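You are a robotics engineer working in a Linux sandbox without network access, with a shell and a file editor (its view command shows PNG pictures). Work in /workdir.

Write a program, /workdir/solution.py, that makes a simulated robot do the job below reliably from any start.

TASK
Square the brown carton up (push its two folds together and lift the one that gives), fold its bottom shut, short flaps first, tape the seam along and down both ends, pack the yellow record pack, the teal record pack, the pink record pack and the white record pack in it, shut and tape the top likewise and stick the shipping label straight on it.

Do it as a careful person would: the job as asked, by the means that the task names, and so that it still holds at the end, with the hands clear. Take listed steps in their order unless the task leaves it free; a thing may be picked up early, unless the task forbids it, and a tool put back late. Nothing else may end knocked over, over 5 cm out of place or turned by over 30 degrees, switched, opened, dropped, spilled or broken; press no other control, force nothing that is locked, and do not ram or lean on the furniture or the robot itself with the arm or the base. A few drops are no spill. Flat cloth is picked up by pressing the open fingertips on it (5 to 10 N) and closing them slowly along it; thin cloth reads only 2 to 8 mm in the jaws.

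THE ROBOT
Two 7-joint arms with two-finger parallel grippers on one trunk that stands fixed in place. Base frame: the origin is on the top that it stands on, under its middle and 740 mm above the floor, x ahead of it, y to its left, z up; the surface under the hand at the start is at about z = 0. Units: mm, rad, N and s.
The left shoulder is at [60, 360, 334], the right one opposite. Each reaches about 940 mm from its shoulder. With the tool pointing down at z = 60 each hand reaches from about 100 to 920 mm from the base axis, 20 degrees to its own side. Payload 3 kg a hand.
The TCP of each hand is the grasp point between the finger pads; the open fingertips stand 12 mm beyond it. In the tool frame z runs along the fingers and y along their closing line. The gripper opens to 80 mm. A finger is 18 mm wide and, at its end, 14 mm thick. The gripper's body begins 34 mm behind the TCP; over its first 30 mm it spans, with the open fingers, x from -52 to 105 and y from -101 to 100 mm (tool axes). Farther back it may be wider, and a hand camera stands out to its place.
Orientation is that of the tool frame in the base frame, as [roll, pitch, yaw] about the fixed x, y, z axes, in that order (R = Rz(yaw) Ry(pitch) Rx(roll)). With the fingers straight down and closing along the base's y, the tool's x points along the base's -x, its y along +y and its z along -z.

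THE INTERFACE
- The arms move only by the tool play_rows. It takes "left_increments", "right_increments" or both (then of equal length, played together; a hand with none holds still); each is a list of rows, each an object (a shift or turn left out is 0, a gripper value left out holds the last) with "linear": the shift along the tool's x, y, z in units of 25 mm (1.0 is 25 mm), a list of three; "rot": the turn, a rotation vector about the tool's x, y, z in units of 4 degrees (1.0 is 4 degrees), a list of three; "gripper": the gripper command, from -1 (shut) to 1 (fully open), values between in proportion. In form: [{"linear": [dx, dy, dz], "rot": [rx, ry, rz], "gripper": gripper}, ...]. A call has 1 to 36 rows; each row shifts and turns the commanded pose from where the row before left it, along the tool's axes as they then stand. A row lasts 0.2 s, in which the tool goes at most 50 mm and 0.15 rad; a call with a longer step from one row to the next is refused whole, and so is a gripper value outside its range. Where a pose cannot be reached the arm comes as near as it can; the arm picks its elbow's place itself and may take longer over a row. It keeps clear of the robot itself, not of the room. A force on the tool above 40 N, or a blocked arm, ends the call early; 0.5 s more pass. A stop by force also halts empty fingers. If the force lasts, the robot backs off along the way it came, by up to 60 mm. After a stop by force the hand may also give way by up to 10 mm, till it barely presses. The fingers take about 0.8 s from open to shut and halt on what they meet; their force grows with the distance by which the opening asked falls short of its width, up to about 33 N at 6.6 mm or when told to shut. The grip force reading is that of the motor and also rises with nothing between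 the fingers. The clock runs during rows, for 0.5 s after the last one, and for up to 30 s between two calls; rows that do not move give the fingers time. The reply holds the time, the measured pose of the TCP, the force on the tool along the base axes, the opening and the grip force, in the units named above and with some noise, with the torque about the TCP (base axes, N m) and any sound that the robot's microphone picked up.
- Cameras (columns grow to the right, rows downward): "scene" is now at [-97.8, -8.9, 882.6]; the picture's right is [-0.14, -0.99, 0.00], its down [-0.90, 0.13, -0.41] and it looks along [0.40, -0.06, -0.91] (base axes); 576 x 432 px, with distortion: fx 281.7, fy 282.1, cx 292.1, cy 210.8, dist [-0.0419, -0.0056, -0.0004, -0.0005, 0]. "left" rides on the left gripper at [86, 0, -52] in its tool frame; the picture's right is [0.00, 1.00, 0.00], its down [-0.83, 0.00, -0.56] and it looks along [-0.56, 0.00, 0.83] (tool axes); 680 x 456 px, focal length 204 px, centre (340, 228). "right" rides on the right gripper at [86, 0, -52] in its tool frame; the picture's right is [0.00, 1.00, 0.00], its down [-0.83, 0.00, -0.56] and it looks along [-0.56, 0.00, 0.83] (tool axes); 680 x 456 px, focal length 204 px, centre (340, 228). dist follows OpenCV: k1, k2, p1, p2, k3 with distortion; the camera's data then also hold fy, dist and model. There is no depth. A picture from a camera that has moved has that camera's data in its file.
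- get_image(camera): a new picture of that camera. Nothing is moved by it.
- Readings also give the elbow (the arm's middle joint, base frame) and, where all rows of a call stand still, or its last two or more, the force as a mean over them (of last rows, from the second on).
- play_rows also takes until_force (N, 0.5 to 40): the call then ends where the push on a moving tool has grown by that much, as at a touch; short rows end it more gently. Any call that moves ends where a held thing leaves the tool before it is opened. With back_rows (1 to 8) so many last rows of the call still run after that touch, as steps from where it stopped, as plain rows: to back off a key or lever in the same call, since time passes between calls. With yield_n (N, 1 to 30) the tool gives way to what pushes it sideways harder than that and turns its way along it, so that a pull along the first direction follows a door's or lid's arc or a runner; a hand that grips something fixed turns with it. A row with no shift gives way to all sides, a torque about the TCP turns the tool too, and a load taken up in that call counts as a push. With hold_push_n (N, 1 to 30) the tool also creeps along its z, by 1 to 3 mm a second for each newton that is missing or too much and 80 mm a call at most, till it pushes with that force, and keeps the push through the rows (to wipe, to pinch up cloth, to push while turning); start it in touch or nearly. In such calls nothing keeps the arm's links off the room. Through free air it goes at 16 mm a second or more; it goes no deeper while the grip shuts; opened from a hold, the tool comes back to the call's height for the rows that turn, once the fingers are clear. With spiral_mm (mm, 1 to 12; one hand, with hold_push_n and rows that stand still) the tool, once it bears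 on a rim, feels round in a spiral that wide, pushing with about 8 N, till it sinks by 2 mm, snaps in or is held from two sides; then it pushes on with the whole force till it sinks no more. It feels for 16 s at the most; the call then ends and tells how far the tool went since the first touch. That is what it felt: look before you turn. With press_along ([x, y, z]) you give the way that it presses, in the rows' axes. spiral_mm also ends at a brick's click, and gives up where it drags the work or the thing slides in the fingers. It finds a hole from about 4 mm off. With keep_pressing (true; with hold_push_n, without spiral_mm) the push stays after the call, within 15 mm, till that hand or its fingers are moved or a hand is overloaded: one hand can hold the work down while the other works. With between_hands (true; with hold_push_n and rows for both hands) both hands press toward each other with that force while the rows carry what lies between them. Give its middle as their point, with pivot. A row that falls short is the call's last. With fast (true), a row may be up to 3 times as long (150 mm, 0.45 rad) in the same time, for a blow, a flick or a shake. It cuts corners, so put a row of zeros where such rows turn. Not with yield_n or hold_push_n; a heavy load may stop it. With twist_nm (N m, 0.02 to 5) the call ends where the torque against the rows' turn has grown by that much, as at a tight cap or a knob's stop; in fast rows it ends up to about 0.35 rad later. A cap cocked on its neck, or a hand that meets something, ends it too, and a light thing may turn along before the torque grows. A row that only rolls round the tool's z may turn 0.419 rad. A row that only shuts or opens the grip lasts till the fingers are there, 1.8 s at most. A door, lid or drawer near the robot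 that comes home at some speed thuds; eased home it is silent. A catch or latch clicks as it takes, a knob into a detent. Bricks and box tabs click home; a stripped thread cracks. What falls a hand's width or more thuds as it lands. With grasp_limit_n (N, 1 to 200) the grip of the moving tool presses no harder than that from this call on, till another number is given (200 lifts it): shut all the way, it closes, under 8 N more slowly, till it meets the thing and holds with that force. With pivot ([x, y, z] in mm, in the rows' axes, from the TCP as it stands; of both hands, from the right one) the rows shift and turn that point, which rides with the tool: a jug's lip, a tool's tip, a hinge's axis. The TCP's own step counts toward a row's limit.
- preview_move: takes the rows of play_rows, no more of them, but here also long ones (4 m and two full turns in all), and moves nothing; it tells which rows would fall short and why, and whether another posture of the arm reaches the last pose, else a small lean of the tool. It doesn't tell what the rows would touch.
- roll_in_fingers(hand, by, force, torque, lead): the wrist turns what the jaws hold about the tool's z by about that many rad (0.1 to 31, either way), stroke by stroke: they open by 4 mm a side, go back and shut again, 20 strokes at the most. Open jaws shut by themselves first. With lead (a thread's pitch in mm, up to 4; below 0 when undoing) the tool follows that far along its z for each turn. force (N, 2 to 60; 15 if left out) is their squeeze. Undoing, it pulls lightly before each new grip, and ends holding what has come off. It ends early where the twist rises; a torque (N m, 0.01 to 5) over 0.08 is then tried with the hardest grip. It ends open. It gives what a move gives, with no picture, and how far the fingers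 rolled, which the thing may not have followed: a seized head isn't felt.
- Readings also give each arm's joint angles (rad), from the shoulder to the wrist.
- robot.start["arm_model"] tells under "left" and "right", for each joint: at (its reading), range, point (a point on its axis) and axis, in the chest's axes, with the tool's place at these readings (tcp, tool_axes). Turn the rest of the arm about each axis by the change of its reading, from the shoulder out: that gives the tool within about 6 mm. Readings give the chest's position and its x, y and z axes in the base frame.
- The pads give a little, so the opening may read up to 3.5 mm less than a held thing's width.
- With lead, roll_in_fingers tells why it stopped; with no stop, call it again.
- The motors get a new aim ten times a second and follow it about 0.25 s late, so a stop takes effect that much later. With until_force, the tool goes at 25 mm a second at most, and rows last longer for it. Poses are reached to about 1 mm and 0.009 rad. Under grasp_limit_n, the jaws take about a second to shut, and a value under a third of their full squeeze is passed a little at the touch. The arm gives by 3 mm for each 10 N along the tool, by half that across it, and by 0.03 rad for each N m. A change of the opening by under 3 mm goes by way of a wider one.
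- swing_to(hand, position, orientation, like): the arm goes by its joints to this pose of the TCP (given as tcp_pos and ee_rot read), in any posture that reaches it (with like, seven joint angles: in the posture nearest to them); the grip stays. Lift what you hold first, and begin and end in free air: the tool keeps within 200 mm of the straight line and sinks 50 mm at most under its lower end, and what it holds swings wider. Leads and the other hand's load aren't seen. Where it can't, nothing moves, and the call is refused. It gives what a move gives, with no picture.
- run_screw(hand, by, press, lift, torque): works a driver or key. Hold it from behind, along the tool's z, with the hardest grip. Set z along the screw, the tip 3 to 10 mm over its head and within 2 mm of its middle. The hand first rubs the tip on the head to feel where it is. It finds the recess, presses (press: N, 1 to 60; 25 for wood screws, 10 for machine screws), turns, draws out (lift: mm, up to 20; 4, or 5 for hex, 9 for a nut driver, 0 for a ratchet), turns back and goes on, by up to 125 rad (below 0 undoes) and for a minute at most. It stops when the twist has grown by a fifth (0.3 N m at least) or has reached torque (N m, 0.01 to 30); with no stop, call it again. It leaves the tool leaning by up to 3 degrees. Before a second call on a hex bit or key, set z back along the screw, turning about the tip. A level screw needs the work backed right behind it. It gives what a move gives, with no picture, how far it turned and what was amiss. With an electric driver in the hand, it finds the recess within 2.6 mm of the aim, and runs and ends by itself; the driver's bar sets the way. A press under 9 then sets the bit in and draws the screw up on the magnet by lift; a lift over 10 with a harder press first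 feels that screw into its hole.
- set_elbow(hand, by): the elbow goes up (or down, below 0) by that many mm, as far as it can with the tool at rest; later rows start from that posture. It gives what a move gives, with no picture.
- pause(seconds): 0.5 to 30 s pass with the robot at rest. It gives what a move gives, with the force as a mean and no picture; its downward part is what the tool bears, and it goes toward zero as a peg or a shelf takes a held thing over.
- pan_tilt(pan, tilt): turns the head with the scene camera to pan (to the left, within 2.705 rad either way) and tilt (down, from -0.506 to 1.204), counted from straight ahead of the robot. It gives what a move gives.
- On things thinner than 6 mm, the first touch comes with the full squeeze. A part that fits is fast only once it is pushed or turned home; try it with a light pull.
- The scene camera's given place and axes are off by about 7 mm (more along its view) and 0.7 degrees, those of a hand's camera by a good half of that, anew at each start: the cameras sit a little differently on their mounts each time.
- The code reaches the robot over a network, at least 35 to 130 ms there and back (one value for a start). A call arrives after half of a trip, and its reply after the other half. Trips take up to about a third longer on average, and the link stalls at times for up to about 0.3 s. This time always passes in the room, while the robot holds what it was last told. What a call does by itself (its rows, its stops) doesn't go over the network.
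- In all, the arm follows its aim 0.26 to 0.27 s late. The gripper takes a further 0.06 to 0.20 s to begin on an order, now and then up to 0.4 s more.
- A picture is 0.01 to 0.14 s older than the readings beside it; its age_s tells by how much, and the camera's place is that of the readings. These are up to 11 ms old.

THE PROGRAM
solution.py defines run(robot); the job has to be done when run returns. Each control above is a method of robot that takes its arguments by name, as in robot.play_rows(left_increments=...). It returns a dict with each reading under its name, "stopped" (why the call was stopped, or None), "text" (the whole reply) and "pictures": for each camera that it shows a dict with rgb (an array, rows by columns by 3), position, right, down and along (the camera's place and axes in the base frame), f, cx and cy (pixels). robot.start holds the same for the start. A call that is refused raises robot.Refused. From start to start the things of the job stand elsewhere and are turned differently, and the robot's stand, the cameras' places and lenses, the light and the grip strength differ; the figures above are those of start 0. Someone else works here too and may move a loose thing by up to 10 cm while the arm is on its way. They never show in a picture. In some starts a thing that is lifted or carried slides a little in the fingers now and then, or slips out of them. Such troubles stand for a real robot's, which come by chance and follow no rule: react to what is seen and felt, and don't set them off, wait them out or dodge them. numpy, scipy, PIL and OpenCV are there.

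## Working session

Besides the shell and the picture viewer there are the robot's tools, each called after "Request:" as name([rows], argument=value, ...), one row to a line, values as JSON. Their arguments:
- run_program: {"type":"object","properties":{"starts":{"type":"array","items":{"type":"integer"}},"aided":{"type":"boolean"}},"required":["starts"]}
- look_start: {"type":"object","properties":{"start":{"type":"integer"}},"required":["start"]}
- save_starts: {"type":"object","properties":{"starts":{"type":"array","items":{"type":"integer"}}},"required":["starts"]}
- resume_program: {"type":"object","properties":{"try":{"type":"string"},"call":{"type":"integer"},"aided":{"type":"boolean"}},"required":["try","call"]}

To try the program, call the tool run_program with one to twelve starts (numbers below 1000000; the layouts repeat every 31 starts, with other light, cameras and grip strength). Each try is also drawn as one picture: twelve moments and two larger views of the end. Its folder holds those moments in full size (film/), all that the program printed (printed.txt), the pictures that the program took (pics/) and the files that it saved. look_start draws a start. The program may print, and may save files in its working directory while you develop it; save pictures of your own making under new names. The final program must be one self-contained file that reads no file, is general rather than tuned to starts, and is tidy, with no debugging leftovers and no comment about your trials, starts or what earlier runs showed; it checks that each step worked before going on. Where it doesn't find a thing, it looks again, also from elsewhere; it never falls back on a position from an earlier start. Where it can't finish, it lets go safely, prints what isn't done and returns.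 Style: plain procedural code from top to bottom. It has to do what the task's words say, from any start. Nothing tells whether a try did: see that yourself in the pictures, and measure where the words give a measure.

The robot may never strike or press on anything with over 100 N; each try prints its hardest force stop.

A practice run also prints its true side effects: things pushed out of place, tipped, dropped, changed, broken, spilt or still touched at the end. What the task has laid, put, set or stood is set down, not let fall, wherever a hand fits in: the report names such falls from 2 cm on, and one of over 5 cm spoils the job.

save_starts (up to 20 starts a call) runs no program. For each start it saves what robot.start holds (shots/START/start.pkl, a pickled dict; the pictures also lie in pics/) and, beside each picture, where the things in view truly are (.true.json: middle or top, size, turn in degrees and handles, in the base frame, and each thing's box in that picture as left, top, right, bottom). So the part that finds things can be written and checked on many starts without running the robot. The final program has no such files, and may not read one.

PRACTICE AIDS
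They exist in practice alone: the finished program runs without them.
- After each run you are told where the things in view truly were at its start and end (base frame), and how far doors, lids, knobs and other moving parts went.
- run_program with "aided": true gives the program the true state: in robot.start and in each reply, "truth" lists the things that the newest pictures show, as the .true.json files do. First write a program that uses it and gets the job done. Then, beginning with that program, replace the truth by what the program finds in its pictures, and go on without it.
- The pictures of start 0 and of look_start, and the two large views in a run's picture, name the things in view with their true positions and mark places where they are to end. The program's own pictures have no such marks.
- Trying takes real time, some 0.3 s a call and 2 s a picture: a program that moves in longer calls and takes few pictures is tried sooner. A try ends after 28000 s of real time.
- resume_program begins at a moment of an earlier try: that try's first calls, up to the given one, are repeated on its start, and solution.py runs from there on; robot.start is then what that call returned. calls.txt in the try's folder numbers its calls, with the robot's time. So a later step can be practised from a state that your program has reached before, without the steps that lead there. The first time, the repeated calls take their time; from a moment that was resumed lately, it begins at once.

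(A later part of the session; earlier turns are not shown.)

```bash
cd /workdir; ls; ls dev; wc -l src/*.py; cat src/a_base.py
```

```text
__pycache__
dev
pics
runs
shots
solution.py
src
start0
_e.py
all.sh
b.sh
blame.py
cg.py
com.py
ctx.sh
droop.py
drop_exp.py
e1.py
ed.py
ends.py
ev.py
exp_a.py
exp_b.py
exp_r.py
fake.py
fg.py
flip.py
fv.py
gp.py
gs.py
gun.py
gv.py
hv.py
jumps.py
kin.py
last.sh
lib1.py
lib2.py
lifts.py
lim.py
lp.py
mc.py
mc2.py
mk.sh
mkres.py
model.py
mont.py
off.py
off2.py
old
opt1.py
opt2.py
opt3.py
opt4.py
opt5.py
opt6.py
opt7.py
r25.py
rec.py
res.sh
rf.py
rp.py
rt.py
s1.py
s2.py
s3.py
s4.py
s5.py
s6.py
s7.py
shares.py
show.py
sv.py
sw.py
swings.txt
t1.py
t2.py
t3.py
t4.py
t5.py
t6.py
tables.json
tf.py
tx.py
uv.py
vis.py
why.py
world.py
   289 src/a_base.py
   352 src/b_arm.py
   491 src/c_see.py
    13 src/c_truth.py
  1081 src/d_job.py
    78 src/z_dev.py
  2304 total
"""Squares the carton up, tapes its bottom, packs the four record packs, tapes its top and labels it.

Lengths are in mm and angles in degrees, but joint angles in rad.  A pose is a pair (position, axes),
and a way is a list of poses.
"""
import re
from contextlib import suppress
from functools import lru_cache

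import cv2
import numpy as np
from scipy.linalg import block_diag
from scipy.spatial.transform import Rotation

L, R, SCENE = 'left', 'right', 'scene'
X, Y, Z = np.eye(3)
PACKS = ('yellow', 'teal', 'pink', 'white')

STATE = {}   # the robot, its newest readings and what has been measured
AIM = {}     # hand -> its commanded pose
LOAD = {}    # hand -> balls (x, y, z, radius in the tool frame) round what it carries
PLACES = {}  # name -> the pose in which a loose thing was last seen or left
THINGS = {}  # name -> box round a thing that the arms have to keep clear of
HEARD = []   # sounds that the microphone has picked up


class Trouble(Exception):
    """A step did not work."""


class Unseen(Trouble):
    """A thing does not show in the pictures."""


class Slipped(Trouble):
    """What a hand held has left it."""


# ---------------------------------------------------------------- geometry

def vec(*numbers):
    return np.array(numbers, float)


def unit(v):
    return v / np.linalg.norm(v, axis=-1, keepdims=True)


def length(v):
    return np.linalg.norm(v, axis=-1)


def sin(angle):
    return np.sin(np.radians(angle))


def cos(angle):
    return np.cos(np.radians(angle))


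def rot(axis, angle):
    return Rotation.from_rotvec(np.multiply.outer(np.radians(angle), axis)).as_matrix()


def azimuth(v):
    return np.degrees(np.arctan2(v[1], v[0]))


def wrapped(angle, period=360):
    return (angle + period / 2) % period - period / 2


def frame(z, x):
    """Axes with this z, and with x as near to the given one as it can be."""
    z = unit(z)
    x = unit(x - z * (x @ z))
    return np.column_stack([x, np.cross(z, x), z])


def leaning(out, lean, camera):
    """Tool axes with the fingers down, the wrist leant toward out and the hand camera on the given side."""
    return frame(-Z * cos(lean) - out * sin(lean), camera)


def touching(point, normal, axes, opening=0):
    """The pose in which the fingertips, centred on the point, just touch the plane through it."""
    depth = 9 * abs(normal @ axes[:, 0]) + (opening / 2 + 14) * abs(normal @ axes[:, 1])
    return point - 12 * axes[:, 2] + depth * normal, axes


def viewing(eye, target, up):
    """The pose that puts the hand camera at eye, looking at the target."""
    view = frame(target - eye, up)
    axes = view @ rot(Y, 34.3)
    return eye - axes @ vec(86, 0, -52), axes


def holding(origin, axes, grip):
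    """The grip, which is a pose in the frame of a thing, in the base frame."""
    return origin + axes @ grip[0], axes @ grip[1]


def box(centre, size, axes=np.eye(3)):
    return dict(centre=vec(*centre), half=vec(*size) / 2, axes=axes)


def gap(centres, radii, block):
    """Distances from balls to a box."""
    d = np.abs((centres - block['centre']) @ block['axes']) - block['half']
    return length(np.maximum(d, 0)) + np.minimum(d.max(-1), 0) - radii


def apart(centres, radii, centres2, radii2):
    """The least distance between two sets of balls."""
    return (length(centres[..., :, None, :] - centres2[..., None, :, :]) - radii[:, None] - radii2).min((-1, -2))


def between(a, b, count):
    """So many poses, evenly spaced after a and ending with b."""
    turn = Rotation.from_matrix(a[1].T @ b[1]).as_rotvec()
    shares = np.arange(1, count + 1)[:, None] / count
    return list(zip(a[0] + shares * (b[0] - a[0]), a[1] @ Rotation.from_rotvec(shares * turn).as_matrix()))


def steps(a, b, stride, turn):
    """How many steps of at most stride mm and turn rad lead from pose a to pose b."""
    need = max(length(b[0] - a[0]) / stride, Rotation.from_matrix(a[1].T @ b[1]).magnitude() / turn)
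    return max(1, int(np.ceil(need - 1e-6)))


def in_step(ways, stride=24, turn=0.11):
    """The hands' ways cut into short steps that they take together."""
    fine = {hand: way[:1] for hand, way in ways.items()}
    for poses in list(zip(*ways.values()))[1:]:
        count = max(steps(fine[hand][-1], pose, stride, turn) for hand, pose in zip(ways, poses))
        for hand, pose in zip(ways, poses):
            fine[hand] += between(fine[hand][-1], pose, count)
    return fine


def both(poses):
    """A way for each hand, from a list of {hand: pose}."""
    return {hand: [pose[hand] for pose in poses] for hand in (L, R)}


def script(moves):
    """One way for each hand from a row of moves; a hand that a move leaves out holds still."""
    ways = {L: [], R: []}
    for move in moves:
        count = len(next(iter(move.values())))
        for hand in ways:
            ways[hand] += move.get(hand, ways[hand][-1:] * count)
    return ways


# ---------------------------------------------------------------- readings and straight moves

def other(hand):
    return L if hand == R else R


def measured(hand):
    now = STATE['readings']
    return vec(*now[hand + '_tcp_pos']), Rotation.from_euler('xyz', now[hand + '_ee_rot']).as_matrix()


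def force(hand):
    now = STATE['readings']
    return vec(*now.get(hand + '_mean force', now[hand + '_ft_force']))


def width(hand):
    return STATE['readings'][hand + '_width']


def joints(hand):
    return vec(*STATE['readings'][hand + '_joint angles'])


def command(name, **arguments):
    """Calls a control that moves the robot, and tells why it was stopped ('' if it was not)."""
    reply = STATE['readings'] = getattr(STATE['robot'], name)(**arguments)
    HEARD.extend(re.findall(r'\w+', reply.get('heard') or ''))
    stopped = reply['stopped'] or ''
    if stopped:
        AIM.update({hand: measured(hand) for hand in (L, R)})
    if LOAD and 'left the tool' in stopped:
        STATE.pop('held', None)
        LOAD.clear()
        raise Slipped('it slipped out of the fingers')
    return stopped


def rows(way, opening):
    result = []
    for (p, axes), (p2, axes2) in zip(way, way[1:]):
        turn = np.degrees(Rotation.from_matrix(axes.T @ axes2).as_rotvec())
        result.append({'linear': ((p2 - p) @ axes / 25).tolist(), 'rot': (turn / 4).tolist()})
        if opening is not None:
            result[-1]['gripper'] = opening / 40 - 1
    return result


def play(ways, grips=None, stride=45, turn=0.14, rest=0, retries=0, **options):
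    """Moves the hands together along their ways, and then holds still for rest rows.

    After a stop by force it creeps on past that place, so many times.
    """
    ways = in_step({hand: [AIM[hand]] + way + way[-1:] * rest for hand, way in ways.items()}, stride, turn)
    count = len(next(iter(ways.values())))
    for first in range(0, count - 1, 36):
        before = dict(AIM)
        part = {hand: way[first:first + 37] for hand, way in ways.items()}
        increments = {hand + '_increments': rows(way, (grips or {}).get(hand)) for hand, way in part.items()}
        stopped = command('play_rows', **increments, **options)
        if stopped and retries:
            row = re.search(r'row (\d+)', stopped)
            onward = min(first + (int(row[1]) - 1 if row else 36), count - 1)
            remaining = {hand: ways.get(hand, [before[hand]] * count)[onward:] for hand in (L, R)}
            play({hand: way[:3] for hand, way in remaining.items()}, grips, 1.5, turn, 0, retries - 1)
            return play({hand: way[3:] or way[-1:] for hand, way in remaining.items()},
                        grips, stride, turn, rest, retries - 1)
        if stopped:
            raise Trouble(stopped)
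        for hand, way in part.items():
            AIM[hand] = (measured(hand)[0], way[-1][1]) if 'hold_push_n' in options else way[-1]
        for hand, way in part.items():
            if any(key.startswith(hand + ' hand out of reach') for key in STATE['readings']):
                AIM[hand] = measured(hand)
                if steps(AIM[hand], way[-1], 12, 0.08) > 1:
                    raise Trouble('a pose is out of reach')


def go(hand, *poses, grip=None, **options):
    play({hand: list(poses) or [AIM[hand]]}, {hand: grip}, **options)


def moved(pose, shift):
    return pose[0] + shift, pose[1]


def shift(hand, by, **options):
    go(hand, moved(AIM[hand], by), **options)


def feel(shifts, newtons, stride=1.5):
    """Shifts the hands slowly until they meet something, and tells whether they did."""
    start = dict(AIM)
    ways = in_step({hand: [start[hand], moved(start[hand], by)] for hand, by in shifts.items()}, stride)
    stopped = command('play_rows', until_force=newtons,
                      **{hand + '_increments': rows(way, None) for hand, way in ways.items()})
    for hand, by in shifts.items():
        if not stopped:
            AIM[hand] = ways[hand][-1]
        elif "row's line" in stopped:
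            AIM[hand] = moved(start[hand], unit(by) * ((measured(hand)[0] - start[hand][0]) @ unit(by)))
    return bool(stopped)


def bear_down(hand, newtons, weight=0):
    """Raises or lowers the hand till it presses down with about that force, and tells by how much it did."""
    start = AIM[hand][0]
    for leeway in np.linspace(1.5, 3.5, 9):
        excess = force(hand)[2] + weight - newtons
        if abs(excess) < leeway:
            return AIM[hand][0] - start
        shift(hand, Z * np.clip(excess / 3, -2.5, 2.5), stride=1.3, rest=3, retries=1)
    raise Trouble('the carton is not where the hand should press on it')


def slide(hand, pose, newtons, stride):
    """Slides the fingertips, pressed down with that force, to the pose's place on what they touch."""
    for _ in range(4):
        height = AIM[hand][0][2] + (AIM[hand][1] - pose[1])[2] @ vec(9 * np.sign(-pose[1][2, 0]), 0, 12)
        try:
            return go(hand, (vec(*pose[0][:2], height), pose[1]), stride=stride, turn=0.05, rest=2,
                      hold_push_n=newtons, press_along=unit(-(AIM[hand][1] + pose[1])[2]).tolist())
        except Trouble:
            continue
    raise Trouble('the fingertips do not slide on')


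def settle(*hands):
    """Takes out what is left between the commanded poses and the measured ones."""
    ways = {hand: [AIM[hand]] for hand in hands}
    AIM.update({hand: measured(hand) for hand in hands})
    play(ways)
```

```bash
cd /workdir; cat dev/mk.sh; cat dev/tx.py; cat dev/mkres.py; cat dev/ends.py; cat /tmp/e.py | tail -80
```

```text
#!/bin/bash
# mk.sh truth|see|final [extra file]
cd /workdir/src
case $1 in truth) cat a_base.py b_arm.py c_truth.py d_job.py z_dev.py $2;; see) cat a_base.py b_arm.py c_see.py d_job.py z_dev.py $2;; final) cat a_base.py b_arm.py c_see.py d_job.py;; esac > ../solution.py
python3 -m py_compile ../solution.py && wc -l ../solution.py
G={}
def st(*stages,stride=4,rest=3,**k):
    go(R,*[moved(on_seam(G['grip'],*s),G.get('off',0)) for s in stages],stride=stride,rest=rest,retries=1,**k); tell(stages[-1])
def tell(s=''):
    r=STATE['readings']; rim,u=STATE['rim']; far=np.cross(Z,u); t=DEV['fresh'].get('red tape gun'); p,A=measured(R); B=A@G['grip'][1].T
    ro=p+B@(ROLLER-G['grip'][0])-rim; x=''
    if t: d=(vec(*t['centre'])-p)@B+G['grip'][0]; x='gun%s'%d.round()
    c=true_upright(DEV['fresh'],rim[2]); y='' if c is None else 'box%.0f,%.0f,%.0f'%((c[0]-rim)@u,(c[0]-rim)@far,azimuth(c[1])-azimuth(u))
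    log('TX',s,'roller %.1f %.1f'%(ro@u,ro[2]-2),'F %.1f %.1f %.1f'%(force(R)@u,force(R)@far,force(R)[2]+4.3),'M %.2f'%(vec(*r['right_wrist_torque'])@far),'w%.1f'%width(R),x,y,r.get('heard',''))
def hp(stage,into,n,stride=4,rest=0):
    pose=on_seam(G['grip'],*stage); lever=(ROLLER-G['grip'][0])@G['grip'][1]
    d=(AIM[R][0]+AIM[R][1]@lever-pose[0]-pose[1]@lever)@into
    go(R,moved(pose,d*into),stride=stride,turn=.06,rest=rest,hold_push_n=n,press_along=unit(into@(AIM[R][1]+pose[1])).tolist()); tell(stage)
"""mkres.py RUN N file: builds solution.py that restores the state of the last look before call N and runs experiment() from file"""
import sys,glob,pickle,base64,zlib,os
run,n,f=sys.argv[1],int(sys.argv[2]),sys.argv[3]
r=pickle.load(open([x for x in sorted(glob.glob(f'/workdir/runs/{run}/rec_*.pkl')) if int(x[-7:-4])<=n][-1],'rb'))
blob=base64.b64encode(zlib.compress(pickle.dumps({k:r[k] for k in ('state','things','places','mounts','load','aim')})))
open('/tmp/extra.py','w').write(f'''
import base64,zlib
def run(robot):
    r=pickle.loads(zlib.decompress(base64.b64decode({blob!r})))
    for d, k in ((STATE, 'state'), (THINGS, 'things'), (PLACES, 'places'), (MOUNTS, 'mounts'), (LOAD, 'load'), (AIM, 'aim')): d.update(r[k])
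    STATE.update(robot=robot, readings=robot.start); DEV['n']={n}
    if 'left_tcp_pos' not in robot.start: command('pause', seconds=0.5)
    try: experiment(robot)
    except Exception: log(traceback.format_exc()[-900:])
    look(SCENE)
'''+open(f).read())
os.system('/workdir/dev/mk.sh see /tmp/extra.py')
"""ends.py PATTERN: per run: bottom left end | seam | right end ;  top left | seam | right"""
from ev import *
def rect(v,side):
    rim,u=STATE['rim']; far=np.cross(Z,u)
    a,b=np.meshgrid(np.arange(-120,120,2.) if side==0 else np.arange(10,-80,-2.)[::side],np.arange(36,-36,-2.)); a,b=a[...,None],b[...,None]
    P=rim+b*far+(a*u+2*Z if side==0 else 108*side*u+a*Z)
    r,c=pixels(v,P.reshape(-1,3)); im=cv2.remap(v['rgb'][:,:,::-1],c.reshape(b.shape[:2]).astype('f4'),r.reshape(b.shape[:2]).astype('f4'),cv2.INTER_LINEAR)
    return cv2.convertScaleAbs(im,alpha=170/max(np.median(im[...,2]),1))
rows=[]
for d in sorted(sum((glob.glob('/workdir/runs/'+p) for p in sys.argv[1:]),[])):
    run=d.split('/')[-1]; parts={}
    for f in tagged(run,'turn_over/carry$|taped$|tape_end|bare'):
        r,v=restore_rec(f); mount(v,MOUNTS['error']); top=top_up(STATE['rim'][0]); side={L:-1,R:1,SCENE:0}[r['cam']]
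        if r['tag'].endswith('taped') and side or 'turn_over' in r['tag'] and top: continue
        parts[top,side]=rect(v,side)
    if not parts: continue
    lab=np.zeros((36,70,3),'u1'); cv2.putText(lab,run.replace('_start',':'),(0,22),0,.45,(255,255,255))
    rows.append(np.pad(np.hstack([lab]+[parts.get((t,s),np.zeros((36,45 if s else 120,3),'u1')) for t in (False,True) for s in (-1,0,1)]),((1,1),(0,4),(0,0))))
n=(len(rows)+1)//2 if len(rows)>8 else len(rows); rows+=[rows[0]*0]*(-len(rows)%n)
cv2.imwrite('/tmp/m.png',np.hstack([np.vstack(rows[k:k+n]) for k in range(0,len(rows),n)]))
G={}
def st(*stages,stride=4,rest=3,**k):
    go(R,*[moved(on_seam(G['grip'],*s),G.get('off',0)) for s in stages],stride=stride,rest=rest,retries=1,**k); tell(stages[-1])
def tell(s=''):
    r=STATE['readings']; rim,u=STATE['rim']; far=np.cross(Z,u); t=DEV['fresh'].get('red tape gun'); p,A=measured(R); B=A@G['grip'][1].T
    ro=p+B@(ROLLER-G['grip'][0])-rim; x=''
    if t: d=(vec(*t['centre'])-p)@B+G['grip'][0]; x='gun%s'%d.round()
    c=true_upright(DEV['fresh'],rim[2]); y='' if c is None else 'box%.0f,%.0f,%.0f'%((c[0]-rim)@u,(c[0]-rim)@far,azimuth(c[1])-azimuth(u))
    log('TX',s,'roller %.1f %.1f'%(ro@u,ro[2]-2),'F %.1f %.1f %.1f'%(force(R)@u,force(R)@far,force(R)[2]+4.3),'M %.2f'%(vec(*r['right_wrist_torque'])@far),'w%.1f'%width(R),x,y,r.get('heard',''))
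def hp(stage,into,n,stride=4,rest=0):
    pose=on_seam(G['grip'],*stage); lever=(ROLLER-G['grip'][0])@G['grip'][1]
    d=(AIM[R][0]+AIM[R][1]@lever-pose[0]-pose[1]@lever)@into
    go(R,moved(pose,d*into),stride=stride,turn=.06,rest=rest,hold_push_n=n,press_along=unit(into@(AIM[R][1]+pose[1])).tolist()); tell(stage)
def experiment(robot):
    G['grip']=see_held(*STATE['held']); rim,u=STATE['rim']
    st((-128,-60,2),stride=8); st((-112,-60,2),stride=2)
    hp((-112,-60,2),u,5.5,rest=5); hp((-112,-60,2),u,5.5,rest=3)
    for h in (-45,-30,-15,-4): hp((-110,h,2),u,5.5)
    st((-109,5,2)); st((-106,10,2),(-97,10,2),(-88,9,0))
    go(L, astride(rim, u, 90, 12), beside_seam(rim, u, 12), stride=10); go(L, beside_seam(rim, u, -2), stride=2, rest=2, retries=1); bear_down(L, 12)
    hp((-88,9,0),-Z,3,rest=8)
    for a,l in ((-54,11),(-20,22),(20,32),(60,42),(85,48),(104,52)): hp((a,9,l),-Z,3,stride=8)
    st((113,7,52),(122,5,52),(126,0,60),(124,-9,68)); st((120,-10,68),stride=2)
    hp((120,-10,68),-u,5.5,rest=5)
    for h in (-25,-40,-50,-62): hp((120,h,68),-u,5.5)
    st((117,-62,51))
    for l in (47,45,43,41): st((117,-62,l),stride=2)
    st((135,-60,45),(170,0,45),stride=15)
```

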